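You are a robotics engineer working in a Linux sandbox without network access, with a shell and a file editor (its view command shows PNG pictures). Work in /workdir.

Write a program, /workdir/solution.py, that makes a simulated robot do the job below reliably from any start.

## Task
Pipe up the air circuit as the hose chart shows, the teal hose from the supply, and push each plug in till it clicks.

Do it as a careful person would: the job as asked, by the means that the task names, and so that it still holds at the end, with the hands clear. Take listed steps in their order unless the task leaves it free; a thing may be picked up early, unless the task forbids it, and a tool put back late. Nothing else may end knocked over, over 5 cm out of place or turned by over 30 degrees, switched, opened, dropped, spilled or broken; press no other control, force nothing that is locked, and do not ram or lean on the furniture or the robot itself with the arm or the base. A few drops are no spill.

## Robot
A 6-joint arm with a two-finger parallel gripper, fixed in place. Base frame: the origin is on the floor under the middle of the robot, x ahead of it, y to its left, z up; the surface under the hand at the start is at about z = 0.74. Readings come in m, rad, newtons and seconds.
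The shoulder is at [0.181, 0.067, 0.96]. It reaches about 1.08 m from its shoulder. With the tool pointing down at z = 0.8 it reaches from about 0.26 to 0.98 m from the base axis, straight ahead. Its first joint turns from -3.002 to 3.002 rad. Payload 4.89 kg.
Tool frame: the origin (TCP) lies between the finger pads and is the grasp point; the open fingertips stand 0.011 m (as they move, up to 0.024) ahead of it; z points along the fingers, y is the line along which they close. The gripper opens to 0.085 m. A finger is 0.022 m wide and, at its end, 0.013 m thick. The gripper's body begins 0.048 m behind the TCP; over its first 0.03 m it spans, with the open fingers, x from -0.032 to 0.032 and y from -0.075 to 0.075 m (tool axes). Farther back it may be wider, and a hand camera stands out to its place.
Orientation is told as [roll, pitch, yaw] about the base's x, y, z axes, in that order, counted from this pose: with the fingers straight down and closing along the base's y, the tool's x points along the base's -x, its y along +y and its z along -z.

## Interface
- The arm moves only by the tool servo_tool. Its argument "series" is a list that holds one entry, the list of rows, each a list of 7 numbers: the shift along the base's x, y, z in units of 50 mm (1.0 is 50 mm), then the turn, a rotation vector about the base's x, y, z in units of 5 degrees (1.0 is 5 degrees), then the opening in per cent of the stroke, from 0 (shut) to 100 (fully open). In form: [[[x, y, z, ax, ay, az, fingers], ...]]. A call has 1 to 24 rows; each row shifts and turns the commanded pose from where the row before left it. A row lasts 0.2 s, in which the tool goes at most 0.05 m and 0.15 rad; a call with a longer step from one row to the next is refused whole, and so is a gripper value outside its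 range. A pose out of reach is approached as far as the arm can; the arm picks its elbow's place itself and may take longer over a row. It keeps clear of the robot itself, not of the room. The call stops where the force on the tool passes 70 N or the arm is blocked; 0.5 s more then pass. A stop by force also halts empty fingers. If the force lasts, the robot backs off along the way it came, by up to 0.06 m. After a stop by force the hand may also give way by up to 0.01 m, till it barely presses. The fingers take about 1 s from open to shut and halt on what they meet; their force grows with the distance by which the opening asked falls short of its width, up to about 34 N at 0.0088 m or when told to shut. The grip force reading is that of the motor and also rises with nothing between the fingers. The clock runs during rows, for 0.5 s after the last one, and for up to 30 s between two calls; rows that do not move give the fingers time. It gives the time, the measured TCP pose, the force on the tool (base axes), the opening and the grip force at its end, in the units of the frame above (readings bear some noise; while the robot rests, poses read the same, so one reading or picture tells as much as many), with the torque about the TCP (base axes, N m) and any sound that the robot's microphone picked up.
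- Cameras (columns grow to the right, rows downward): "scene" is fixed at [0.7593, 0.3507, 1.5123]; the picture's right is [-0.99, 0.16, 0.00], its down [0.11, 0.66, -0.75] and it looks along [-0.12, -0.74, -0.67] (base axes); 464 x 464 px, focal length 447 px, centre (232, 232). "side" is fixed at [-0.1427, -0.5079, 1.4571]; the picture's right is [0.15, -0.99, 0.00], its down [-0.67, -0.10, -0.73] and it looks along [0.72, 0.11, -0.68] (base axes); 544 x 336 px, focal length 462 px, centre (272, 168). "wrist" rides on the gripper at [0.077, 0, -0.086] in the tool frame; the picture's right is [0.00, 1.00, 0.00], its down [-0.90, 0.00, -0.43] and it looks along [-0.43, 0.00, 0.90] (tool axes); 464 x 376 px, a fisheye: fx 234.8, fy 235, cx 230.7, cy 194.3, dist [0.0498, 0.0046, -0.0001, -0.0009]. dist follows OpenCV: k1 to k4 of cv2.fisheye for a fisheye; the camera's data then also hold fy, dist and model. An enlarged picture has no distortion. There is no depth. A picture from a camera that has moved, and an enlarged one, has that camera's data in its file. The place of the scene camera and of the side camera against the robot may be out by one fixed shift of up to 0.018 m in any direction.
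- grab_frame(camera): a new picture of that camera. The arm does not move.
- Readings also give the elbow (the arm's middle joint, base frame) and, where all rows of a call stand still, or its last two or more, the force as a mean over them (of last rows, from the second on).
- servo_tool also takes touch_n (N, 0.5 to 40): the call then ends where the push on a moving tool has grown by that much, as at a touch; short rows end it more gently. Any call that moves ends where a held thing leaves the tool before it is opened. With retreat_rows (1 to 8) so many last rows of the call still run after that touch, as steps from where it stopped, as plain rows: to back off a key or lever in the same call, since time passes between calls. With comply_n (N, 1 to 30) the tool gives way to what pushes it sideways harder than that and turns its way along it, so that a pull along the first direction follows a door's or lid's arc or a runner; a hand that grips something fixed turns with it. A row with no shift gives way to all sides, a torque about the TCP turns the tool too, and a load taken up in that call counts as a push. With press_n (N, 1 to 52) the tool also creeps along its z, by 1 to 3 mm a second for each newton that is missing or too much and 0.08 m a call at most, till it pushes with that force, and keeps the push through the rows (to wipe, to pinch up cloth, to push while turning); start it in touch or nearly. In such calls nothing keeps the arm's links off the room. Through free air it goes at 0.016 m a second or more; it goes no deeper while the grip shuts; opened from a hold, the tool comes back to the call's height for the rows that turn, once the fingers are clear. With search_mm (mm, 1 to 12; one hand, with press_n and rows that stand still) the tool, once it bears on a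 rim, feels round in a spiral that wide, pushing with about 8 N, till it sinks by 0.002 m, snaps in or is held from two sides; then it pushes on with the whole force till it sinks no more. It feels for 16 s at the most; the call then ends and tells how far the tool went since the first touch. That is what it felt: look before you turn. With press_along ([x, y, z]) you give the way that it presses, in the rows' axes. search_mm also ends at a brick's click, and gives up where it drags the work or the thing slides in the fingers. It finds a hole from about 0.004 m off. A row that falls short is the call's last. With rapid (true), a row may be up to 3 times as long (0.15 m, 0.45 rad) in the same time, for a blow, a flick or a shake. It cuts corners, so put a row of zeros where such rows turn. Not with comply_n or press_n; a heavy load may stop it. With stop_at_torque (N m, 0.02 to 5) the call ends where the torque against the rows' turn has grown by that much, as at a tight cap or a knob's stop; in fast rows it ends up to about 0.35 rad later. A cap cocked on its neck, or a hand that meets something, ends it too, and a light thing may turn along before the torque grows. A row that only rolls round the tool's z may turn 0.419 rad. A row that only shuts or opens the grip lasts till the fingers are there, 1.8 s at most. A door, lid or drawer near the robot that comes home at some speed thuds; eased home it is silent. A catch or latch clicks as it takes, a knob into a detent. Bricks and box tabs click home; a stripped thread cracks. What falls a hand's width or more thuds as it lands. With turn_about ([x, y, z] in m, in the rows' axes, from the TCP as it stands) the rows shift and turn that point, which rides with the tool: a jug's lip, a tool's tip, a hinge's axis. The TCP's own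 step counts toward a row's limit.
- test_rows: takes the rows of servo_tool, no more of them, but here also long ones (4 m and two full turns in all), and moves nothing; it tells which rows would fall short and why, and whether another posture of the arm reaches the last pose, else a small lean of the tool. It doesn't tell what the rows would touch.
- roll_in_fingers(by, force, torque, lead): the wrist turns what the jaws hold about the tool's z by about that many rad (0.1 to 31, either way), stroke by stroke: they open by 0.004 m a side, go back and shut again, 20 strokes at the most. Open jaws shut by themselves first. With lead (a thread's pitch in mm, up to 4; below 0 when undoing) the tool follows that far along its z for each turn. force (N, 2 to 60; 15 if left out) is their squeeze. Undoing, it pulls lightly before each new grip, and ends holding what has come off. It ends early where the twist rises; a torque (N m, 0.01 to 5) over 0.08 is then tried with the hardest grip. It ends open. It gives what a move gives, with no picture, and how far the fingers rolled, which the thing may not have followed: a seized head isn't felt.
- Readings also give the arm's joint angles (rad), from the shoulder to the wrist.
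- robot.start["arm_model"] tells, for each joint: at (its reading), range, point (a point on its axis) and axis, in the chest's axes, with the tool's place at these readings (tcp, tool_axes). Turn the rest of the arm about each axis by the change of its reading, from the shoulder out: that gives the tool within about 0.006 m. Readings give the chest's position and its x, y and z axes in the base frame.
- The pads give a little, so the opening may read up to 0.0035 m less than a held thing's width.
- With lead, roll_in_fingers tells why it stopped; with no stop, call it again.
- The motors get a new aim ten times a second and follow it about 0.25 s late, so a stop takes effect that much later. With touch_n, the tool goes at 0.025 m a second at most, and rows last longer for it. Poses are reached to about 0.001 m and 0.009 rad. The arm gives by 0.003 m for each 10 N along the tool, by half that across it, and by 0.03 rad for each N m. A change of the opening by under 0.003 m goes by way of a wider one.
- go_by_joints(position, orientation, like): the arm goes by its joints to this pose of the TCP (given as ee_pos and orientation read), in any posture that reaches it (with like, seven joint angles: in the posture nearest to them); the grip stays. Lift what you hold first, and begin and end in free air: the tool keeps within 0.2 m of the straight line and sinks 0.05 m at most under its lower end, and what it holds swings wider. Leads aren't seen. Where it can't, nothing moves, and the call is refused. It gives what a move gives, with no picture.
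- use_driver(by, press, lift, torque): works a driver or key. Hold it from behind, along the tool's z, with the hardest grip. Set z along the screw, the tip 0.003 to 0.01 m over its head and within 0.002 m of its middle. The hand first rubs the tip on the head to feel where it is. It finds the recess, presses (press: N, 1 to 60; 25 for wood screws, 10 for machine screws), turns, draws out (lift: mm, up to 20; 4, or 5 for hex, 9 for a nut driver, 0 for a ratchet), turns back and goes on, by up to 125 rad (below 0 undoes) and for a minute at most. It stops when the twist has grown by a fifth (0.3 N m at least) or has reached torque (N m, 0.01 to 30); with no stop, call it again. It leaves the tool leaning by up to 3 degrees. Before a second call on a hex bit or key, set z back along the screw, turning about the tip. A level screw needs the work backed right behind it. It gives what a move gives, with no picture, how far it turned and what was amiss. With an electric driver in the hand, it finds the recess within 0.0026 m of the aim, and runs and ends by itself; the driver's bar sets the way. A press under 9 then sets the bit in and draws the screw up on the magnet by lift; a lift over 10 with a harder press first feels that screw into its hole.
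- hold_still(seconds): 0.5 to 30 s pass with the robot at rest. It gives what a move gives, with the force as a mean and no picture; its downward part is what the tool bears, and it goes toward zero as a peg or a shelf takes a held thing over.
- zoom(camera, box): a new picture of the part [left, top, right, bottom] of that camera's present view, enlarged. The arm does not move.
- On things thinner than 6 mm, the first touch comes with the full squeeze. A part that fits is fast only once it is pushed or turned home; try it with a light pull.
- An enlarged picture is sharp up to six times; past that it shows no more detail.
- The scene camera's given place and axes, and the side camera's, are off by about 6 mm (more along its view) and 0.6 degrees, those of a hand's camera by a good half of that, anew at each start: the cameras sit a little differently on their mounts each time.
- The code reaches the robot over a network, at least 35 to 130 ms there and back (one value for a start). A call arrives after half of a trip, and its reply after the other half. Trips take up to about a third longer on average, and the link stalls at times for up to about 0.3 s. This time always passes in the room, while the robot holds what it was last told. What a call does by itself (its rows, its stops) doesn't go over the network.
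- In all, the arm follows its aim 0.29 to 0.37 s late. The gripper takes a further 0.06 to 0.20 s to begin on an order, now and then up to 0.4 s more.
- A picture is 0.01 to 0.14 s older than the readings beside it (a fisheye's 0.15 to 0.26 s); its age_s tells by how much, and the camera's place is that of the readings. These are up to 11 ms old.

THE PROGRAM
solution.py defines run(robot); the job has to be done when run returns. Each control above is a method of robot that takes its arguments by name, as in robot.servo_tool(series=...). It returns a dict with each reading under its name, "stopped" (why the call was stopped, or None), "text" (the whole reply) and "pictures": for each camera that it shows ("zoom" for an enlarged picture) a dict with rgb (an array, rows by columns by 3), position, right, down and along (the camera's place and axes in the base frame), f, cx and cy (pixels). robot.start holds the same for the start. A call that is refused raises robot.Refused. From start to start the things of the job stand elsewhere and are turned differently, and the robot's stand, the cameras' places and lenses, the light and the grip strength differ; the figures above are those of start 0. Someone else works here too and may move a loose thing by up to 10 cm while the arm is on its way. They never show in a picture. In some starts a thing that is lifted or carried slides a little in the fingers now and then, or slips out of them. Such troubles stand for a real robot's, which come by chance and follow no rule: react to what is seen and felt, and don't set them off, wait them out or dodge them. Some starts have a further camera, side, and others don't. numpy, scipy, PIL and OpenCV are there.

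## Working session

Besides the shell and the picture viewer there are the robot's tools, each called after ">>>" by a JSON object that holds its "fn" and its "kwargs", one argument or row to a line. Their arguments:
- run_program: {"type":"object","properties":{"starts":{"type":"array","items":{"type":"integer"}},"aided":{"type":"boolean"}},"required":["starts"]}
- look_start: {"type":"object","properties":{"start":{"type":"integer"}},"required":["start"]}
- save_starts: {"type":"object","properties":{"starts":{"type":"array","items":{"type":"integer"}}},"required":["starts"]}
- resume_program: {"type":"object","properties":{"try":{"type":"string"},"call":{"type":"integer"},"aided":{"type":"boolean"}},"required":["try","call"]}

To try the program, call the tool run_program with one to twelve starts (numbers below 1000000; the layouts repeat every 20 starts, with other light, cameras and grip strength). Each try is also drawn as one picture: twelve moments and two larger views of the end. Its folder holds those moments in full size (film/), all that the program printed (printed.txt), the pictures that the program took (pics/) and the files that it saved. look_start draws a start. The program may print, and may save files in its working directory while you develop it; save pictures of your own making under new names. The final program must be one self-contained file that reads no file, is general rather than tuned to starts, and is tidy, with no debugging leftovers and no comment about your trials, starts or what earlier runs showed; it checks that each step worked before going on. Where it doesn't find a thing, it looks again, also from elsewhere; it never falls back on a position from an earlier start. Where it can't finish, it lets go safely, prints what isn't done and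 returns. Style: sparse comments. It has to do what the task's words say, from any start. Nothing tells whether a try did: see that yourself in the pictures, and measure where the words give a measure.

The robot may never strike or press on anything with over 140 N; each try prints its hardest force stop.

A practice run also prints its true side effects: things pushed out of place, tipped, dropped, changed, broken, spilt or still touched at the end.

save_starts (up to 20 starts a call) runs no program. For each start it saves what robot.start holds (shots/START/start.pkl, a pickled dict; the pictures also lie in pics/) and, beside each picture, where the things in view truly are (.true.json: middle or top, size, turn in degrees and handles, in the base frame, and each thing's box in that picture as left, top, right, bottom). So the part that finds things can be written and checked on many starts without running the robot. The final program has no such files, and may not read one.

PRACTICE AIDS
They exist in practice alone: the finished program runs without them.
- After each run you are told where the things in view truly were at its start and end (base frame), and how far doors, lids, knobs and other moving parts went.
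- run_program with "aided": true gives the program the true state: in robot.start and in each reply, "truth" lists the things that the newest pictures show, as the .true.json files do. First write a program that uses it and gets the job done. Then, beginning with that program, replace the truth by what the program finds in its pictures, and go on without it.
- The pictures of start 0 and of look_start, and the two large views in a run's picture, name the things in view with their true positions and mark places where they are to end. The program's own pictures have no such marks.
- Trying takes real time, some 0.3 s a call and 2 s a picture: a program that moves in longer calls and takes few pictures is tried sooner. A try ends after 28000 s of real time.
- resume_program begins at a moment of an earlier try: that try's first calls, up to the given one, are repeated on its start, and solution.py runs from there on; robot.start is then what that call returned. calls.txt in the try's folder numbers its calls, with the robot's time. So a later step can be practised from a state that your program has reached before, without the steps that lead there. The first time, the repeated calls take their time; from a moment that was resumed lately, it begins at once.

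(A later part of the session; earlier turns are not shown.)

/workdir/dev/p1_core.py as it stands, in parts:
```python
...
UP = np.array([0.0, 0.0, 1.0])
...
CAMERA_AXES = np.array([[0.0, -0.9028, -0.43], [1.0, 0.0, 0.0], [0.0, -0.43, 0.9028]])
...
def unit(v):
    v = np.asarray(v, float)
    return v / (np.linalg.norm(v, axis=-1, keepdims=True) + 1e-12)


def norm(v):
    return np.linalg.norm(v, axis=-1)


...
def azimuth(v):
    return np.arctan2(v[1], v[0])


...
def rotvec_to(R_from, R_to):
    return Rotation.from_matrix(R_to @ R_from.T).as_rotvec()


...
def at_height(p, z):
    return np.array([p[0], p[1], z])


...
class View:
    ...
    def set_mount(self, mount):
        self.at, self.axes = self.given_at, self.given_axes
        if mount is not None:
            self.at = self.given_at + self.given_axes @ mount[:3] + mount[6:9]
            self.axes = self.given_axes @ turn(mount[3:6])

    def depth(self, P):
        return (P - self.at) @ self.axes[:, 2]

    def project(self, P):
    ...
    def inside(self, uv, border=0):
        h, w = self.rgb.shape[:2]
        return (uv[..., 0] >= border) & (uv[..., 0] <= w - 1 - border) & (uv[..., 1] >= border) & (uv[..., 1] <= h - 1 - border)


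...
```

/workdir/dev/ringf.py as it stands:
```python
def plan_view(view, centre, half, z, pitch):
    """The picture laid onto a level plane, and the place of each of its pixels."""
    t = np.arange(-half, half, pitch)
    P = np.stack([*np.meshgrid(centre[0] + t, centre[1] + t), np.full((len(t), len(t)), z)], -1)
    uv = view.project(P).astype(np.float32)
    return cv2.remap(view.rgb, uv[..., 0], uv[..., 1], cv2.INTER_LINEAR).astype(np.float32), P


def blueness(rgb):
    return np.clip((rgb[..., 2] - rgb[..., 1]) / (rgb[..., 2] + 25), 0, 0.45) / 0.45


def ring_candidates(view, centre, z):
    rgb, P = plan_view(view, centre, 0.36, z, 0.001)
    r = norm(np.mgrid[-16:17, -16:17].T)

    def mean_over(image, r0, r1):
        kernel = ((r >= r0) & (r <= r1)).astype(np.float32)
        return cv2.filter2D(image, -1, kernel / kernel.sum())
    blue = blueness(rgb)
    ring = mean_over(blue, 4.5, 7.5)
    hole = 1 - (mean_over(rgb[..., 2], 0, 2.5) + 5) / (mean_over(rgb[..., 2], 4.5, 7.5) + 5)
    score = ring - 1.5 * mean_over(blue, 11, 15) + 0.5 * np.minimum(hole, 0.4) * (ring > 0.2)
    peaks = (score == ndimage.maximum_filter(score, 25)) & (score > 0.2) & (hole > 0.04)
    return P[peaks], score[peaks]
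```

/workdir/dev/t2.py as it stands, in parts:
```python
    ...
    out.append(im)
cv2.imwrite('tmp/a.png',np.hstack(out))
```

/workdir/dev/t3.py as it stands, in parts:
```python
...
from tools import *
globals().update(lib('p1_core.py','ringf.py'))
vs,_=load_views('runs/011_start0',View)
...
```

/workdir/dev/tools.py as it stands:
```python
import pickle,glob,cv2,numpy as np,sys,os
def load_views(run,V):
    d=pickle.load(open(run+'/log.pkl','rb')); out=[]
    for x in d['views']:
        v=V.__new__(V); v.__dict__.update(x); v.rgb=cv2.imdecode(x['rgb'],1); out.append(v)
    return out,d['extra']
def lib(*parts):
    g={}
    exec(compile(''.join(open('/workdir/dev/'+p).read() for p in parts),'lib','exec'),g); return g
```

>>> {"fn": "run_program", "kwargs": {
  "starts": [0,1,2,3,4,5,6,7,8,9]
}}

```text
start 0: the program ran to its end; ended at 30 s after 16 calls; force stops 0; side effects: none; picture: runs/012_start0/film.png
truly, at the start (base frame, m): teal hose middle [0.762, -0.182, 0.745]; hose plug middle [0.731, -0.106, 0.747], turned -155.0 degrees; hose plug middle [0.676, -0.13, 0.747], turned -155.0 degrees; yellow hose middle [0.992, -0.245, 0.744]; hose plug middle [1.011, -0.151, 0.747], turned -173.0 degrees; hose plug middle [0.951, -0.159, 0.747], turned -173.0 degrees; yellow hose middle [0.401, -0.573, 0.744]; hose plug middle [0.395, -0.478, 0.747], turned -158.0 degrees; hose plug middle [0.339, -0.5, 0.747], turned -158.0 degrees; yellow hose middle [0.447, -0.791, 0.744]; hose plug middle [0.413, -0.702, 0.747], turned -141.0 degrees; hose plug middle [0.366, -0.739, 0.747], turned -141.0 degrees
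truly, at the end (base frame, m): teal hose middle [0.762, -0.182, 0.745]; hose plug middle [0.731, -0.106, 0.747], turned -155.0 degrees; hose plug middle [0.676, -0.13, 0.747], turned -155.0 degrees; yellow hose middle [0.992, -0.245, 0.744]; hose plug middle [1.011, -0.151, 0.747], turned -173.0 degrees; hose plug middle [0.951, -0.159, 0.747], turned -173.0 degrees; yellow hose middle [0.401, -0.573, 0.744]; hose plug middle [0.395, -0.478, 0.747], turned -158.0 degrees; hose plug middle [0.339, -0.5, 0.747], turned -158.0 degrees; yellow hose middle [0.447, -0.791, 0.744]; hose plug middle [0.413, -0.702, 0.747], turned -141.0 degrees; hose plug middle [0.366, -0.739, 0.747], turned -141.0 degrees; hose chart middle [0.786, -0.644, 0.873], turned -124.0 degrees
real 33 s, cpu 1 s, pics 7

start 1: the program ran to its end; ended at 30 s after 16 calls; force stops 0; side effects: none; picture: runs/012_start1/film.png
truly, at the start (base frame, m): teal hose middle [0.606, -0.093, 0.744]; hose plug middle [0.557, -0.038, 0.747], turned -145.0 degrees; hose plug middle [0.508, -0.072, 0.747], turned -145.0 degrees; yellow hose middle [0.802, -0.13, 0.744]; hose plug middle [0.782, -0.036, 0.747], turned -150.0 degrees; hose plug middle [0.73, -0.066, 0.747], turned -150.0 degrees; yellow hose middle [0.286, -0.425, 0.744]; hose plug middle [0.22, -0.355, 0.747], turned -119.0 degrees; hose plug middle [0.192, -0.408, 0.747], turned -119.0 degrees; yellow hose middle [0.315, -0.566, 0.744]; hose plug middle [0.241, -0.505, 0.747], turned -111.0 degrees; hose plug middle [0.219, -0.561, 0.747], turned -111.0 degrees; hose chart middle [0.66, -0.532, 0.873], turned -125.0 degrees
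truly, at the end (base frame, m): teal hose middle [0.606, -0.093, 0.744]; hose plug middle [0.557, -0.038, 0.747], turned -145.0 degrees; hose plug middle [0.508, -0.072, 0.747], turned -145.0 degrees; yellow hose middle [0.802, -0.13, 0.744]; hose plug middle [0.782, -0.036, 0.747], turned -150.0 degrees; hose plug middle [0.73, -0.066, 0.747], turned -150.0 degrees; yellow hose middle [0.286, -0.425, 0.744]; hose plug middle [0.22, -0.355, 0.747], turned -119.0 degrees; hose plug middle [0.192, -0.408, 0.747], turned -119.0 degrees; yellow hose middle [0.315, -0.566, 0.744]; hose plug middle [0.241, -0.505, 0.747], turned -111.0 degrees; hose plug middle [0.219, -0.561, 0.747], turned -111.0 degrees; hose chart middle [0.66, -0.532, 0.873], turned -125.0 degrees
real 34 s, cpu 1 s, pics 7

start 2: the program ran to its end; ended at 31 s after 16 calls; force stops 0; side effects: none; picture: runs/012_start2/film.png
truly, at the start (base frame, m): teal hose middle [0.705, -0.001, 0.751]; hose plug middle [0.62, 0.048, 0.747], turned -96.0 degrees; hose plug middle [0.613, -0.012, 0.747], turned -96.0 degrees; yellow hose middle [0.747, -0.017, 0.744]; hose plug middle [0.748, 0.079, 0.747], turned -162.0 degrees; hose plug middle [0.691, 0.061, 0.747], turned -162.0 degrees; yellow hose middle [0.318, -0.427, 0.744]; hose plug middle [0.321, -0.33, 0.747], turned -149.0 degrees; hose plug middle [0.271, -0.363, 0.747], turned -148.0 degrees; yellow hose middle [0.32, -0.571, 0.744]; hose plug middle [0.252, -0.504, 0.747], turned -116.0 degrees; hose plug middle [0.225, -0.558, 0.747], turned -116.0 degrees
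truly, at the end (base frame, m): teal hose middle [0.705, -0.001, 0.751]; hose plug middle [0.62, 0.048, 0.747], turned -96.0 degrees; hose plug middle [0.613, -0.012, 0.747], turned -96.0 degrees; yellow hose middle [0.747, -0.017, 0.744]; hose plug middle [0.748, 0.079, 0.747], turned -162.0 degrees; hose plug middle [0.691, 0.061, 0.747], turned -162.0 degrees; yellow hose middle [0.318, -0.427, 0.744]; hose plug middle [0.321, -0.33, 0.747], turned -149.0 degrees; hose plug middle [0.271, -0.363, 0.747], turned -148.0 degrees; yellow hose middle [0.32, -0.571, 0.744]; hose plug middle [0.252, -0.504, 0.747], turned -116.0 degrees; hose plug middle [0.225, -0.558, 0.747], turned -116.0 degrees; hose chart middle [0.76, -0.407, 0.873], turned -135.0 degrees
real 33 s, cpu 1 s, pics 7

start 3: the program ran to its end; ended at 30 s after 16 calls; force stops 0; side effects: none; picture: runs/012_start3/film.png
truly, at the start (base frame, m): teal hose middle [0.719, -0.193, 0.752]; hose plug middle [0.679, -0.116, 0.748], turned 13.0 degrees; hose plug middle [0.66, -0.13, 0.749], turned 56.0 degrees; yellow hose middle [0.803, -0.08, 0.744]; hose plug middle [0.805, 0.014, 0.747], turned -163.0 degrees; hose plug middle [0.749, -0.001, 0.747], turned -163.0 degrees; yellow hose middle [0.303, -0.509, 0.744]; hose plug middle [0.323, -0.416, 0.747], turned -174.0 degrees; hose plug middle [0.263, -0.422, 0.747], turned -174.0 degrees; yellow hose middle [0.356, -0.682, 0.744]; hose plug middle [0.325, -0.592, 0.747], turned -142.0 degrees; hose plug middle [0.277, -0.629, 0.747], turned -142.0 degrees
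truly, at the end (base frame, m): teal hose middle [0.719, -0.193, 0.752]; hose plug middle [0.679, -0.116, 0.748], turned 13.0 degrees; hose plug middle [0.66, -0.13, 0.749], turned 56.0 degrees; yellow hose middle [0.803, -0.08, 0.744]; hose plug middle [0.805, 0.014, 0.747], turned -163.0 degrees; hose plug middle [0.749, -0.001, 0.747], turned -163.0 degrees; yellow hose middle [0.303, -0.509, 0.744]; hose plug middle [0.323, -0.416, 0.747], turned -174.0 degrees; hose plug middle [0.263, -0.422, 0.747], turned -174.0 degrees; yellow hose middle [0.356, -0.682, 0.744]; hose plug middle [0.325, -0.592, 0.747], turned -142.0 degrees; hose plug middle [0.277, -0.629, 0.747], turned -142.0 degrees; hose chart middle [0.814, -0.481, 0.873], turned -148.0 degrees
real 30 s, cpu 1 s, pics 7

start 4: the program ran to its end; ended at 31 s after 16 calls; force stops 0; side effects: none; picture: runs/012_start4/film.png
truly, at the start (base frame, m): teal hose middle [0.735, -0.158, 0.744]; hose plug middle [0.667, -0.092, 0.747], turned -116.0 degrees; hose plug middle [0.641, -0.146, 0.747], turned -116.0 degrees; yellow hose middle [0.853, -0.348, 0.744]; hose plug middle [0.828, -0.256, 0.747], turned -146.0 degrees; hose plug middle [0.778, -0.289, 0.747], turned -147.0 degrees; yellow hose middle [0.364, -0.548, 0.745]; hose plug middle [0.296, -0.479, 0.748], turned -118.0 degrees; hose plug middle [0.27, -0.535, 0.747], turned -117.0 degrees; yellow hose middle [0.404, -0.754, 0.744]; hose plug middle [0.342, -0.682, 0.747], turned -121.0 degrees; hose plug middle [0.311, -0.733, 0.747], turned -121.0 degrees; hose chart middle [0.676, -0.659, 0.873], turned -120.0 degrees
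truly, at the end (base frame, m): teal hose middle [0.735, -0.158, 0.744]; hose plug middle [0.667, -0.092, 0.747], turned -116.0 degrees; hose plug middle [0.641, -0.146, 0.747], turned -116.0 degrees; yellow hose middle [0.853, -0.348, 0.744]; hose plug middle [0.828, -0.256, 0.747], turned -146.0 degrees; hose plug middle [0.778, -0.289, 0.747], turned -147.0 degrees; yellow hose middle [0.364, -0.548, 0.745]; hose plug middle [0.296, -0.479, 0.748], turned -118.0 degrees; hose plug middle [0.27, -0.535, 0.747], turned -117.0 degrees; yellow hose middle [0.404, -0.754, 0.744]; hose plug middle [0.342, -0.682, 0.747], turned -121.0 degrees; hose plug middle [0.311, -0.733, 0.747], turned -121.0 degrees; hose chart middle [0.676, -0.659, 0.873], turned -120.0 degrees
real 35 s, cpu 1 s, pics 7

start 5: the program ran to its end; ended at 31 s after 16 calls; force stops 0; side effects: none; picture: runs/012_start5/film.png
truly, at the start (base frame, m): teal hose middle [0.684, -0.192, 0.744]; hose plug middle [0.652, -0.105, 0.747], turned -141.0 degrees; hose plug middle [0.602, -0.139, 0.747], turned -140.0 degrees; yellow hose middle [0.868, -0.262, 0.744]; hose plug middle [0.802, -0.193, 0.747], turned -118.0 degrees; hose plug middle [0.773, -0.246, 0.747], turned -118.0 degrees; yellow hose middle [0.307, -0.602, 0.744]; hose plug middle [0.262, -0.518, 0.747], turned -133.0 degrees; hose plug middle [0.221, -0.561, 0.747], turned -133.0 degrees; yellow hose middle [0.326, -0.726, 0.744]; hose plug middle [0.278, -0.644, 0.747], turned -131.0 degrees; hose plug middle [0.238, -0.689, 0.747], turned -131.0 degrees
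truly, at the end (base frame, m): teal hose middle [0.684, -0.192, 0.744]; hose plug middle [0.652, -0.105, 0.747], turned -141.0 degrees; hose plug middle [0.602, -0.139, 0.747], turned -140.0 degrees; yellow hose middle [0.868, -0.262, 0.744]; hose plug middle [0.802, -0.193, 0.747], turned -118.0 degrees; hose plug middle [0.773, -0.246, 0.747], turned -118.0 degrees; yellow hose middle [0.307, -0.602, 0.744]; hose plug middle [0.262, -0.518, 0.747], turned -133.0 degrees; hose plug middle [0.221, -0.561, 0.747], turned -133.0 degrees; yellow hose middle [0.326, -0.726, 0.744]; hose plug middle [0.278, -0.644, 0.747], turned -131.0 degrees; hose plug middle [0.238, -0.689, 0.747], turned -131.0 degrees; hose chart middle [0.772, -0.647, 0.873], turned -144.0 degrees
real 32 s, cpu 1 s, pics 7

start 6: the program ran to its end; ended at 31 s after 16 calls; force stops 0; side effects: none; picture: runs/012_start6/film.png
truly, at the start (base frame, m): teal hose middle [0.653, -0.169, 0.744]; hose plug middle [0.588, -0.143, 0.747], turned -121.0 degrees; hose plug middle [0.557, -0.195, 0.747], turned -120.0 degrees; yellow hose middle [0.879, -0.288, 0.744]; hose plug middle [0.88, -0.193, 0.747], turned -162.0 degrees; hose plug middle [0.823, -0.211, 0.747], turned -162.0 degrees; yellow hose middle [0.432, -0.435, 0.775]; hose plug middle [0.363, -0.382, 0.747], turned -100.0 degrees; hose plug middle [0.352, -0.441, 0.747], turned -101.0 degrees; yellow hose middle [0.382, -0.613, 0.744]; hose plug middle [0.343, -0.525, 0.747], turned -138.0 degrees; hose plug middle [0.299, -0.565, 0.747], turned -138.0 degrees
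truly, at the end (base frame, m): teal hose middle [0.653, -0.169, 0.744]; hose plug middle [0.588, -0.143, 0.747], turned -121.0 degrees; hose plug middle [0.557, -0.195, 0.747], turned -120.0 degrees; yellow hose middle [0.879, -0.288, 0.744]; hose plug middle [0.88, -0.193, 0.747], turned -162.0 degrees; hose plug middle [0.823, -0.211, 0.747], turned -162.0 degrees; yellow hose middle [0.432, -0.435, 0.775]; hose plug middle [0.363, -0.382, 0.747], turned -100.0 degrees; hose plug middle [0.352, -0.441, 0.747], turned -101.0 degrees; yellow hose middle [0.382, -0.613, 0.744]; hose plug middle [0.343, -0.525, 0.747], turned -138.0 degrees; hose plug middle [0.299, -0.565, 0.747], turned -138.0 degrees; hose chart middle [0.786, -0.56, 0.873], turned -126.0 degrees
real 36 s, cpu 1 s, pics 7

start 7: the program ran to its end; ended at 32 s after 16 calls; force stops 0; side effects: none; picture: runs/012_start7/film.png
truly, at the start (base frame, m): teal hose middle [0.786, -0.161, 0.744]; hose plug middle [0.708, -0.116, 0.747], turned -109.0 degrees; hose plug middle [0.688, -0.173, 0.747], turned -108.0 degrees; yellow hose middle [1.053, -0.191, 0.744]; hose plug middle [1.02, -0.101, 0.747], turned -142.0 degrees; hose plug middle [0.973, -0.138, 0.747], turned -142.0 degrees; yellow hose middle [0.514, -0.546, 0.759]; hose plug middle [0.431, -0.498, 0.747], turned -96.0 degrees; hose plug middle [0.423, -0.557, 0.748], turned -97.0 degrees; yellow hose middle [0.4, -0.536, 0.744]; hose plug middle [0.344, -0.458, 0.747], turned -126.0 degrees; hose plug middle [0.309, -0.507, 0.747], turned -126.0 degrees
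truly, at the end (base frame, m): teal hose middle [0.786, -0.161, 0.744]; hose plug middle [0.708, -0.116, 0.747], turned -109.0 degrees; hose plug middle [0.688, -0.173, 0.747], turned -108.0 degrees; yellow hose middle [1.053, -0.191, 0.744]; hose plug middle [1.02, -0.101, 0.747], turned -142.0 degrees; hose plug middle [0.973, -0.138, 0.747], turned -142.0 degrees; yellow hose middle [0.514, -0.546, 0.759]; hose plug middle [0.431, -0.498, 0.747], turned -96.0 degrees; hose plug middle [0.423, -0.557, 0.748], turned -97.0 degrees; yellow hose middle [0.4, -0.536, 0.744]; hose plug middle [0.344, -0.458, 0.747], turned -126.0 degrees; hose plug middle [0.309, -0.507, 0.747], turned -126.0 degrees; hose chart middle [0.828, -0.618, 0.873], turned -128.0 degrees
real 34 s, cpu 1 s, pics 7

start 8: the program ran to its end; ended at 30 s after 16 calls; force stops 0; side effects: none; picture: runs/012_start8/film.png
truly, at the start (base frame, m): teal hose middle [0.678, -0.102, 0.748]; hose plug middle [0.63, -0.081, 0.747], turned -137.0 degrees; hose plug middle [0.585, -0.121, 0.747], turned -137.0 degrees; yellow hose middle [0.937, -0.11, 0.744]; hose plug middle [0.864, -0.048, 0.747], turned -112.0 degrees; hose plug middle [0.842, -0.104, 0.747], turned -112.0 degrees; yellow hose middle [0.394, -0.424, 0.744]; hose plug middle [0.384, -0.328, 0.747], turned -139.0 degrees; hose plug middle [0.339, -0.368, 0.747], turned -139.0 degrees; yellow hose middle [0.309, -0.49, 0.744]; hose plug middle [0.258, -0.408, 0.747], turned -130.0 degrees; hose plug middle [0.22, -0.455, 0.747], turned -130.0 degrees
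truly, at the end (base frame, m): teal hose middle [0.678, -0.102, 0.748]; hose plug middle [0.63, -0.081, 0.747], turned -137.0 degrees; hose plug middle [0.585, -0.121, 0.747], turned -137.0 degrees; yellow hose middle [0.937, -0.11, 0.744]; hose plug middle [0.864, -0.048, 0.747], turned -112.0 degrees; hose plug middle [0.842, -0.104, 0.747], turned -112.0 degrees; yellow hose middle [0.394, -0.424, 0.744]; hose plug middle [0.384, -0.328, 0.747], turned -139.0 degrees; hose plug middle [0.339, -0.368, 0.747], turned -139.0 degrees; yellow hose middle [0.309, -0.49, 0.744]; hose plug middle [0.258, -0.408, 0.747], turned -130.0 degrees; hose plug middle [0.22, -0.455, 0.747], turned -130.0 degrees; hose chart middle [0.834, -0.462, 0.873], turned -149.0 degrees
real 29 s, cpu 2 s, pics 7

start 9: the program ran to its end; ended at 30 s after 16 calls; force stops 0; side effects: none; picture: runs/012_start9/film.png
truly, at the start (base frame, m): teal hose middle [0.808, -0.061, 0.744]; hose plug middle [0.784, 0.031, 0.747], turned -147.0 degrees; hose plug middle [0.734, -0.001, 0.747], turned -147.0 degrees; yellow hose middle [0.918, 0.006, 0.744]; hose plug middle [0.868, 0.087, 0.747], turned -130.0 degrees; hose plug middle [0.829, 0.041, 0.747], turned -130.0 degrees; yellow hose middle [0.443, -0.44, 0.744]; hose plug middle [0.401, -0.354, 0.747], turned -135.0 degrees; hose plug middle [0.358, -0.397, 0.747], turned -135.0 degrees; yellow hose middle [0.416, -0.567, 0.744]; hose plug middle [0.344, -0.504, 0.747], turned -113.0 degrees; hose plug middle [0.321, -0.559, 0.747], turned -113.0 degrees
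truly, at the end (base frame, m): teal hose middle [0.808, -0.061, 0.744]; hose plug middle [0.784, 0.031, 0.747], turned -147.0 degrees; hose plug middle [0.734, -0.001, 0.747], turned -147.0 degrees; yellow hose middle [0.918, 0.006, 0.744]; hose plug middle [0.868, 0.087, 0.747], turned -130.0 degrees; hose plug middle [0.829, 0.041, 0.747], turned -130.0 degrees; yellow hose middle [0.443, -0.44, 0.744]; hose plug middle [0.401, -0.354, 0.747], turned -135.0 degrees; hose plug middle [0.358, -0.397, 0.747], turned -135.0 degrees; yellow hose middle [0.416, -0.567, 0.744]; hose plug middle [0.344, -0.504, 0.747], turned -113.0 degrees; hose plug middle [0.321, -0.559, 0.747], turned -113.0 degrees; hose chart middle [0.801, -0.6, 0.873], turned -141.0 degrees
real 34 s, cpu 1 s, pics 7
```

```bash
cd /workdir; ls runs
```

```text
002_start2
003_start0
004_start0
005_start0
006_start0
007_start0
008_start0
009_start15
010_start15
011_start0
012_start0
012_start1
012_start2
012_start3
012_start4
012_start5
012_start6
012_start7
012_start8
012_start9
```

```bash
cd /workdir; cat >> dev/ringf.py <<'EOF'


def ring_centre(view, near, reach):
    """Pixel of the middle of the socket mouth close to a point, or None."""
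    pitch = 0.00025
    if not view.inside(view.project(near), 8) or view.depth(near) < 0.05:
        return None
    rgb, P = plan_view(view, near, reach + 0.008, near[2], pitch)
    r = norm(np.mgrid[-28:29, -28:29].T) * pitch
    collar, mouth = (r > 0.0046) & (r < 0.0066), r < 0.0040
    kernel = (collar / collar.sum() - mouth / mouth.sum()).astype(np.float32)
    score = cv2.matchTemplate(blueness(rgb), kernel, cv2.TM_CCORR)
    _, best, _, (j, i) = cv2.minMaxLoc(score)
    if best < 0.3 or not (0 < i < score.shape[0] - 1 and 0 < j < score.shape[1] - 1):
        return None
    top = np.clip(score - 0.8 * best, 0, None)
    di, dj = ndimage.center_of_mass(top)
    return view.project(P[28, 28] + pitch * np.array([dj, di, 0]))


def adjust(views, sockets, mount):
    """Fits the sockets, all on one level, and the camera's mount to the rings in the views."""
    for reach in (0.011, 0.004):
        seen = [(v, k, ring_centre(v, s, reach)) for v in views for k, s in enumerate(sockets)]
        seen = [o for o in seen if o[2] is not None]

        def unpack(x):
            return np.r_[x[:6], mount[6:]], np.column_stack([x[7:].reshape(-1, 2), np.full(len(sockets), x[6])])

        def misfit(x):
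            m, S = unpack(x)
            for v in views:
                v.set_mount(m)
            rays = [(v.project(S[k]) - uv) / 0.25 for v, k, uv in seen]
            return np.r_[np.ravel(rays), m[:3] / 0.004, m[3:6] / 0.008, (S - sockets).ravel() / 0.02]
        fit = least_squares(misfit, np.r_[mount[:6], sockets[:, 2].mean(), sockets[:, :2].ravel()], loss="soft_l1", x_scale=0.001)
        error = norm(misfit(fit.x)[:2 * len(seen)].reshape(-1, 2)) * 0.25
        mount, sockets = unpack(fit.x)
    counts = np.bincount([k for (_, k, _), e in zip(seen, error) if e < 1.5], minlength=len(sockets))
    return sockets, mount, counts, error, fit
EOF
cat > dev/t4.py <<'EOF'
import sys; sys.path.insert(0,'dev')
from tools import *
globals().update(lib('p1_core.py','ringf.py'))
np.set_printoptions(linewidth=200,suppress=True)
ims=[];res={}
for run in sorted(glob.glob('runs/012_*')):
    vs,ex=load_views(run,View)
    S,m,c,e,fit=adjust(vs[4:],ex['P'],vs[0].mount)
    for v in vs: v.set_mount(m)
    u=unit(S[2]-S[0]); f=np.cross(UP,u); O=S[1]
    sd=np.sqrt(np.diag(np.linalg.inv(fit.jac.T@fit.jac)))[:7]
    print(run[-6:],np.round(O,4),round(np.degrees(azimuth(f))),c,'rms %.2f'%np.sqrt(np.mean(e**2)),np.round(m*1000,1),np.round(sd*1000,1))
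    print('    ',np.round(np.c_[(S-O)@u,(S-O)@f]*1000).astype(int).tolist())
    res[run]=(S,m)
    a,b=np.meshgrid(np.arange(0.24,-0.26,-0.0008),np.arange(-0.16,0.12,0.0008))
    P=at_height(O,0.772)+a[...,None]*u+b[...,None]*f
    uv=vs[5].project(P).astype('f4'); im=cv2.remap(vs[5].rgb[:,:,::-1],uv[...,0],uv[...,1],cv2.INTER_CUBIC)
    for t in np.arange(-0.25,0.24,0.05):
        x=int((0.24-t)/0.0008); cv2.line(im,(x,0),(x,8),(0,0,255),1); cv2.putText(im,'%d'%round(t*1000),(x-10,20),0,0.4,(0,0,255))
        for s in np.arange(-0.15,0.12,0.05): cv2.circle(im,(x,int((s+0.16)/0.0008)),2,(0,200,0),-1)
    for t in np.arange(-0.15,0.12,0.05):
        y=int((t+0.16)/0.0008); cv2.putText(im,'%d'%round(t*1000),(2,y+4),0,0.4,(0,0,255))
    ims.append(im)
pickle.dump(res,open('tmp/res012.pkl','wb'))
cv2.imwrite('tmp/a.png',np.vstack([np.hstack(ims[i:i+3]) for i in (0,3,6)]))
EOF
python3 dev/t4.py
```

```text
start0 [ 0.6465 -0.3504  0.8117] 135 [3 3 3 3 3 3 3 3] rms 0.16 [ 0.6  0.9 -5.8 -1.1 -4.7  6.6 -1.6  0.7 -1. ] [0.5 1.2 3.9 1.8 2.4 3.6 0.2]
     [[-45, 0], [0, 0], [45, 0], [135, 0], [-115, -90], [-15, -90], [60, -90], [130, -90]]
start1 [ 0.5045 -0.2792  0.8119] 135 [3 3 3 3 3 3 3 3] rms 0.09 [-0.7  0.4 -4.1 -2.7 -3.1  0.2  1.  -0.9 -0.9] [0.4 1.  3.2 1.8 2.1 3.1 0.2]
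     [[-46, 0], [0, 0], [46, 0], [137, 0], [-116, -91], [-15, -91], [61, -91], [132, -91]]
start2 [ 0.505  -0.2786  0.812 ] 135 [3 3 3 3 2 3 3 3] rms 0.12 [ 2.1  3.2 -0.4 -5.6 -5.   4.1  0.1  1.4 -0.9] [0.5 1.  2.9 2.1 2.3 3.5 0.2]
     [[-45, 0], [0, 0], [45, 0], [136, 0], [-116, -90], [-15, -90], [60, -90], [131, -90]]
start3 [ 0.5396 -0.3136  0.8112] 135 [3 3 3 3 2 3 3 3] rms 0.14 [ 0.7  0.3  0.6  3.6 -6.1  6.  -0.7 -1.5 -1. ] [0.5 0.9 2.8 1.9 2.2 3.6 0.2]
     [[-46, 0], [0, 0], [46, 0], [138, 0], [-118, -92], [-15, -92], [61, -92], [133, -92]]
start4 [ 0.5407 -0.3855  0.8109] 135 [3 3 3 3 3 3 3 3] rms 0.07 [-2.7 -2.4  4.7  2.4 -1.5  6.1 -0.4 -1.3 -1. ] [0.4 1.  3.3 1.5 2.1 3.1 0.2]
     [[-45, 0], [0, 0], [45, 0], [136, 0], [-116, -90], [-15, -90], [60, -90], [131, -90]]
start5 [ 0.541  -0.3849  0.8121] 135 [3 3 3 3 3 3 3 3] rms 0.11 [ 0.8  3.4 -5.4 -3.8 -3.3  3.4 -0.4  1.3 -1.1] [0.5 1.1 3.7 1.6 2.2 3.3 0.2]
     [[-45, 0], [0, 0], [45, 0], [134, 0], [-115, -89], [-15, -90], [60, -90], [129, -89]]
start6 [ 0.5753 -0.3495  0.812 ] 135 [3 3 3 3 2 3 3 3] rms 0.10 [-0.8  2.6  0.7  1.6  3.2 -7.1  1.   0.5 -0.7] [0.4 0.9 2.6 1.9 2.1 3.4 0.2]
     [[-46, 0], [0, 0], [46, 0], [137, 0], [-117, -91], [-15, -91], [61, -91], [132, -91]]
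start7 [ 0.646  -0.3492  0.8117] 135 [3 3 3 3 3 3 3 3] rms 0.05 [ 4.1  1.2  2.9 -2.9  1.1  2.1  0.4 -0.6 -0.7] [0.4 0.9 2.9 1.5 2.  3.  0.2]
     [[-46, 0], [0, 0], [46, 0], [137, 0], [-117, -91], [-15, -91], [61, -91], [132, -92]]
start8 [ 0.5761 -0.2791  0.8107] 135 [3 3 3 3 2 3 3 2] rms 0.12 [-3.4  2.8 -2.6 -2.9 -4.3  0.7  0.3  1.4 -1.1] [0.5 1.1 3.  2.4 2.2 3.5 0.3]
     [[-45, 0], [0, 0], [45, 0], [135, 0], [-115, -90], [-15, -90], [60, -90], [130, -90]]
start9 [ 0.6462 -0.2793  0.8145] 135 [3 3 3 3 3 3 3 3] rms 0.09 [-1.5 -1.3 -8.4 -2.8 -0.2  3.5 -2.8  0.6  1.2] [0.5 1.1 3.8 1.7 2.2 3.3 0.2]
     [[-45, 0], [0, 0], [45, 0], [134, 0], [-114, -89], [-15, -89], [59, -89], [129, -89]]
```

View /workdir/tmp/a.png

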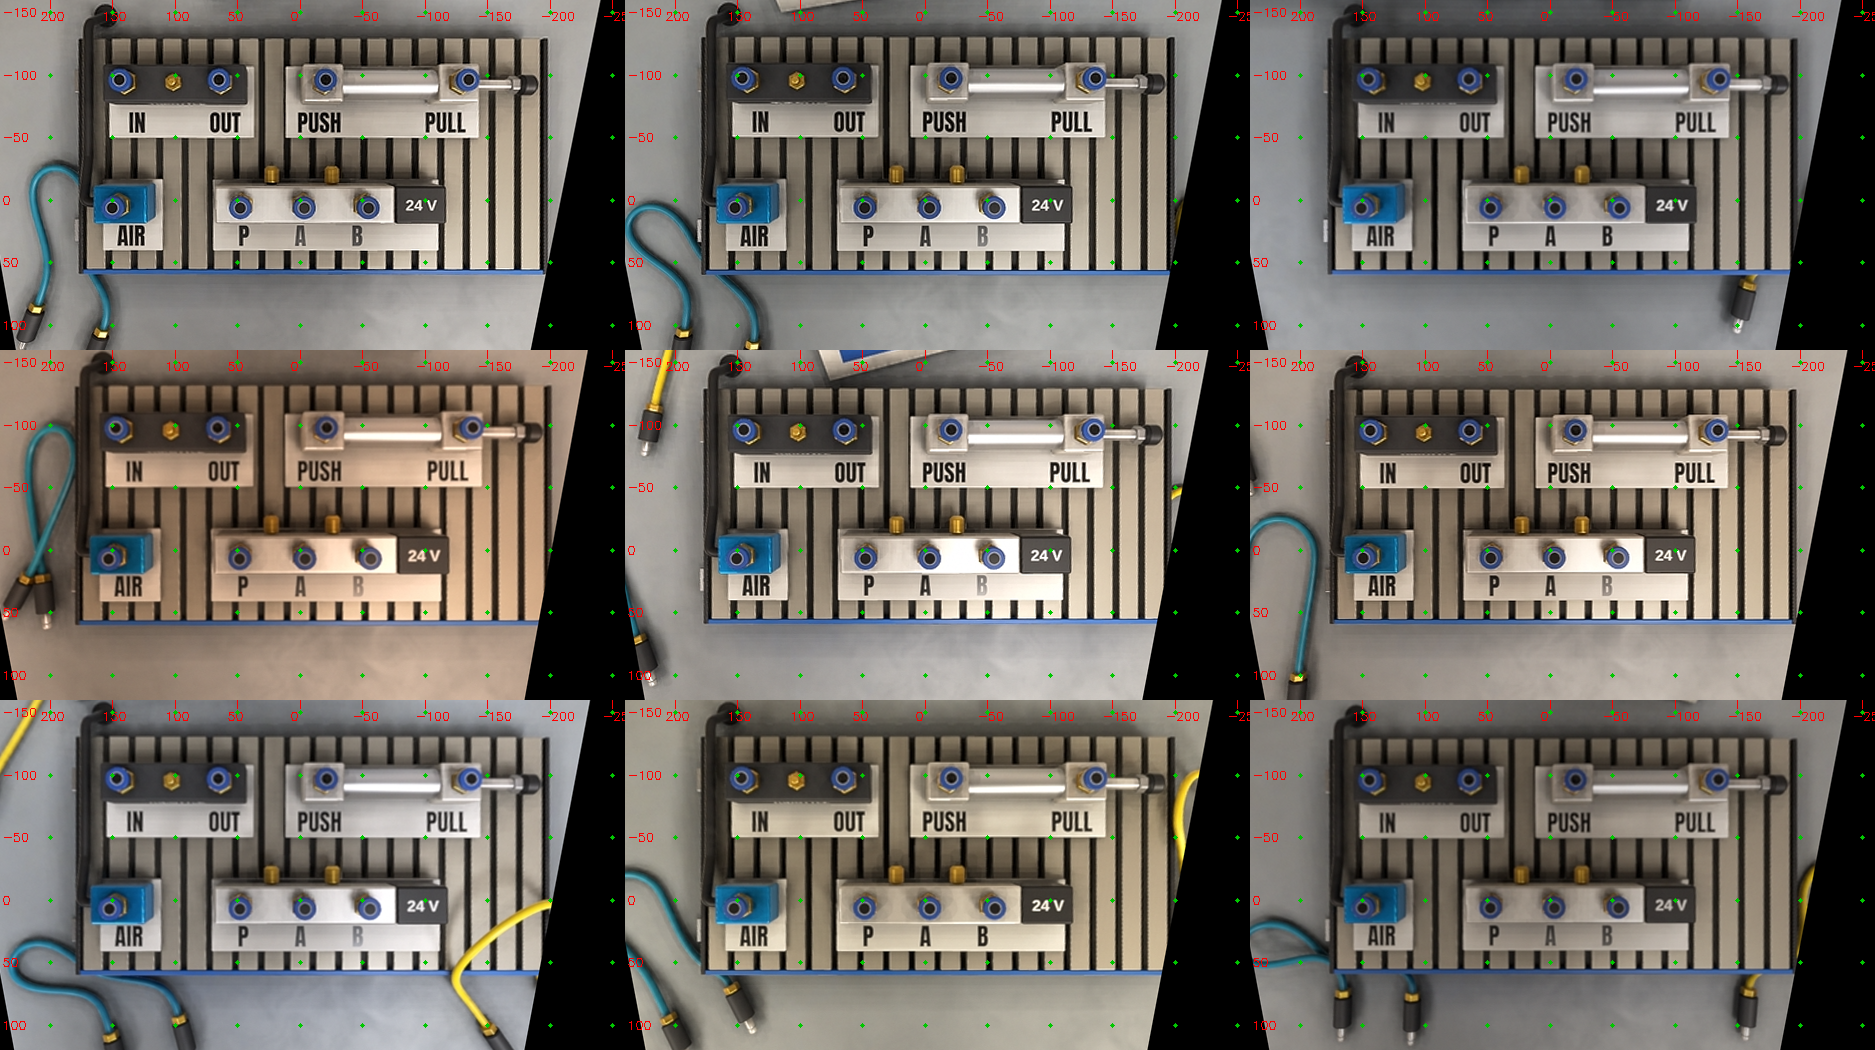

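```bash
cd /workdir; cat > dev/t5.py <<'EOF'
import sys; sys.path.insert(0,'dev')
from tools import *
globals().update(lib('p1_core.py','ringf.py'))
res=pickle.load(open('tmp/res012.pkl','rb')); ims=[]
for run in sorted(glob.glob('runs/012_*')):
    vs,ex=load_views(run,View); S,m=res[run]
    for v in vs: v.set_mount(m)
    u=unit(S[2]-S[0]); f=np.cross(UP,u); O=S[1]
    k=0.0022
    a,b=np.meshgrid(np.arange(0.72,-0.68,-k),np.arange(-0.42,0.32,k))
    P=at_height(O,0.742)+a[...,None]*u+b[...,None]*f
    out=np.zeros(a.shape+(3,),'u1')
    for i,msk in ((3,a<9),(0,a<9),(1,a>0.19),(2,a<-0.2)):
        uv=vs[i].project(P).astype('f4'); im=cv2.remap(vs[i].rgb[:,:,::-1],uv[...,0],uv[...,1],cv2.INTER_LINEAR)
        ok=vs[i].inside(uv)&msk; out[ok]=im[ok]
    for t in np.arange(-0.6,0.72,0.1):
        x=int((0.72-t)/k); cv2.putText(out,'%d'%round(t*1000),(x-10,12),0,0.35,(0,0,255))
        for s in np.arange(-0.4,0.32,0.1): cv2.circle(out,(x,int((s+0.42)/k)),1,(0,200,0),-1)
    for t in np.arange(-0.4,0.32,0.1): cv2.putText(out,'%d'%round(t*1000),(2,int((t+0.42)/k)+4),0,0.35,(0,0,255))
    ims.append(out); print(run,round(-O@u,3),round(-O@f,3))
cv2.imwrite('tmp/a.png',np.vstack([np.hstack(ims[i:i+3]) for i in (0,3,6)]))
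EOF
python3 dev/t5.py
```

```text
runs/012_start0 -0.214 0.703
runs/012_start1 -0.161 0.554
runs/012_start2 -0.16 0.554
runs/012_start3 -0.164 0.602
runs/012_start4 -0.111 0.655
runs/012_start5 -0.113 0.654
runs/012_start6 -0.158 0.655
runs/012_start7 -0.211 0.703
runs/012_start8 -0.214 0.603
runs/012_start9 -0.262 0.653
```

View /workdir/tmp/a.png

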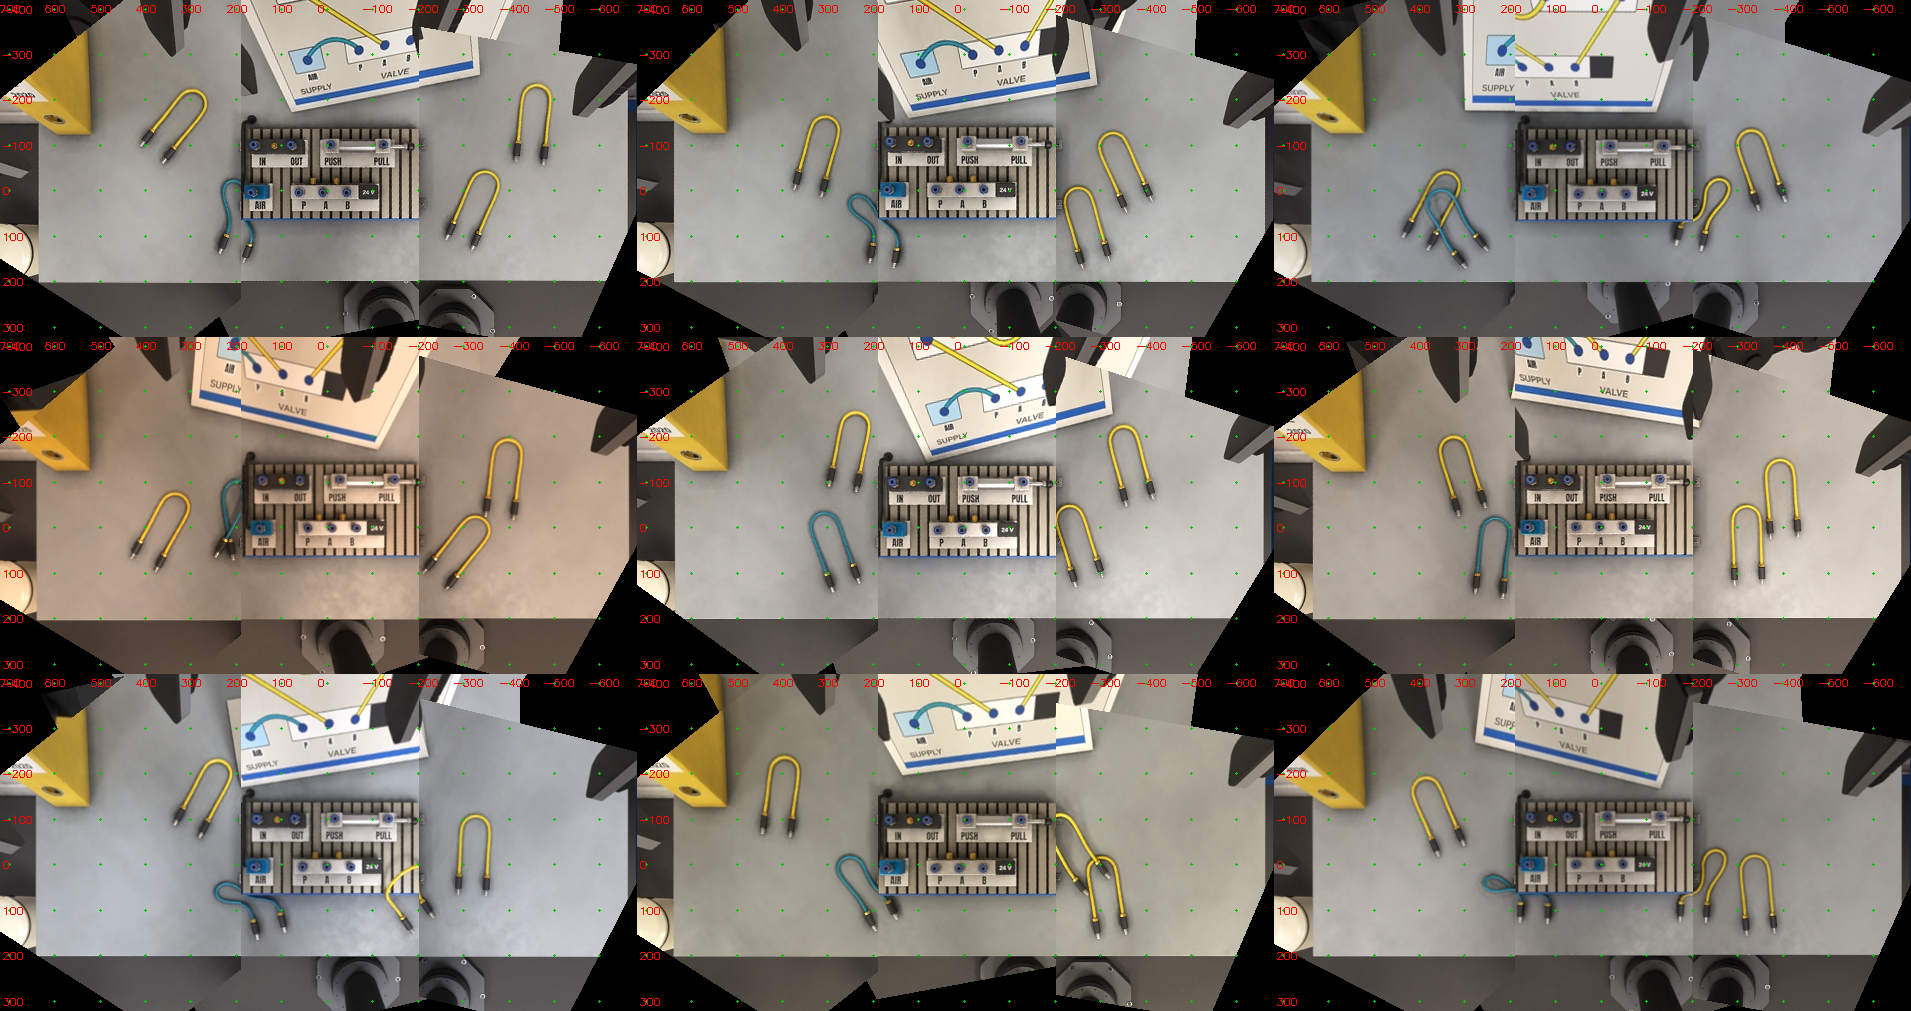

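```bash
cd /workdir; cat > dev/t6.py <<'EOF'
import sys; sys.path.insert(0,'dev')
from tools import *
globals().update(lib('p1_core.py','ringf.py'))
np.set_printoptions(linewidth=200,suppress=True)
for run in sorted(glob.glob('runs/012_*'))+['runs/011_start0']:
    vs,ex=load_views(run,View)
    A=np.vstack([np.c_[v.tool_R,np.eye(3)] for v in vs]); b=np.concatenate([v.given_at-v.tool_p for v in vs])
    x=np.linalg.lstsq(A,b,rcond=None)[0]
    rv=np.array([rotvec_to(CAMERA_AXES,v.tool_R.T@v.given_axes) for v in vs])
    print(run[-6:],np.round(x*1000,1),round(np.std(A@x-b)*1000,2),np.round(rv.mean(0)*1000,1),np.round(rv.std(0)*1000,1))
L=pickle.load(open('runs/006_start0/log.pkl','rb'))+pickle.load(open('runs/005_start0/log.pkl','rb'))
L=[p for p in L if p['cam']=='wrist']
A=np.vstack([np.c_[p['R'],np.eye(3)] for p in L]); b=np.concatenate([p['position']-p['tcp'] for p in L]); x=np.linalg.lstsq(A,b,rcond=None)[0]; print(np.round(x*1000,1),np.std(A@x-b))
EOF
python3 dev/t6.py
```

```text
start0 [ 77.   -0.  -86.2   1.4  -0.9   0.9] 0.12 [ 2.2 -0.9  1.3] [1.  0.8 0.7]
start1 [ 77.2   0.1 -86.1  -1.    0.7   1. ] 0.12 [ 1.   0.1 -0.1] [1.  0.7 0.4]
start2 [ 76.7  -0.  -86.1  -0.7  -1.2   0.8] 0.1 [-1.5  0.1 -0.3] [0.7 0.8 0.6]
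start3 [ 76.7   0.2 -86.4   0.3   1.5   0.7] 0.14 [-0.1 -0.   1.9] [0.7 0.7 0.5]
start4 [ 76.9  -0.  -86.2   0.1   1.2   0.7] 0.2 [-0.3 -1.7  1.2] [0.6 0.4 0.6]
start5 [ 76.8  -0.2 -85.9   0.4  -1.3   1.1] 0.13 [-0.1  1.   0.7] [0.7 0.4 0.3]
start6 [ 77.    0.1 -86.   -1.1  -0.7   0.7] 0.11 [-0.6  1.2 -0.7] [1.2 0.6 0.5]
start7 [ 76.9  -0.1 -86.1  -0.7   0.7   0.8] 0.1 [ 0.3  0.3 -0. ] [0.4 0.5 0.4]
start8 [ 76.9   0.2 -86.5  -0.6  -1.5   0.6] 0.11 [ 0.2 -1.5 -1.4] [0.7 0.4 0.8]
start9 [ 75.8  -0.2 -83.4   1.6  -0.2   1.3] 0.22 [ 1.3 -0.8  0.3] [0.8 1.  0.7]
start0 [ 76.6  -0.  -86.4   1.2  -0.8   0.7] 0.13 [0.4 0.8 1.2] [1.4 1.  0.8]
[ 76.8   0.3 -86.1   0.9  -1.2   0.9] 0.00010687850125871665
```

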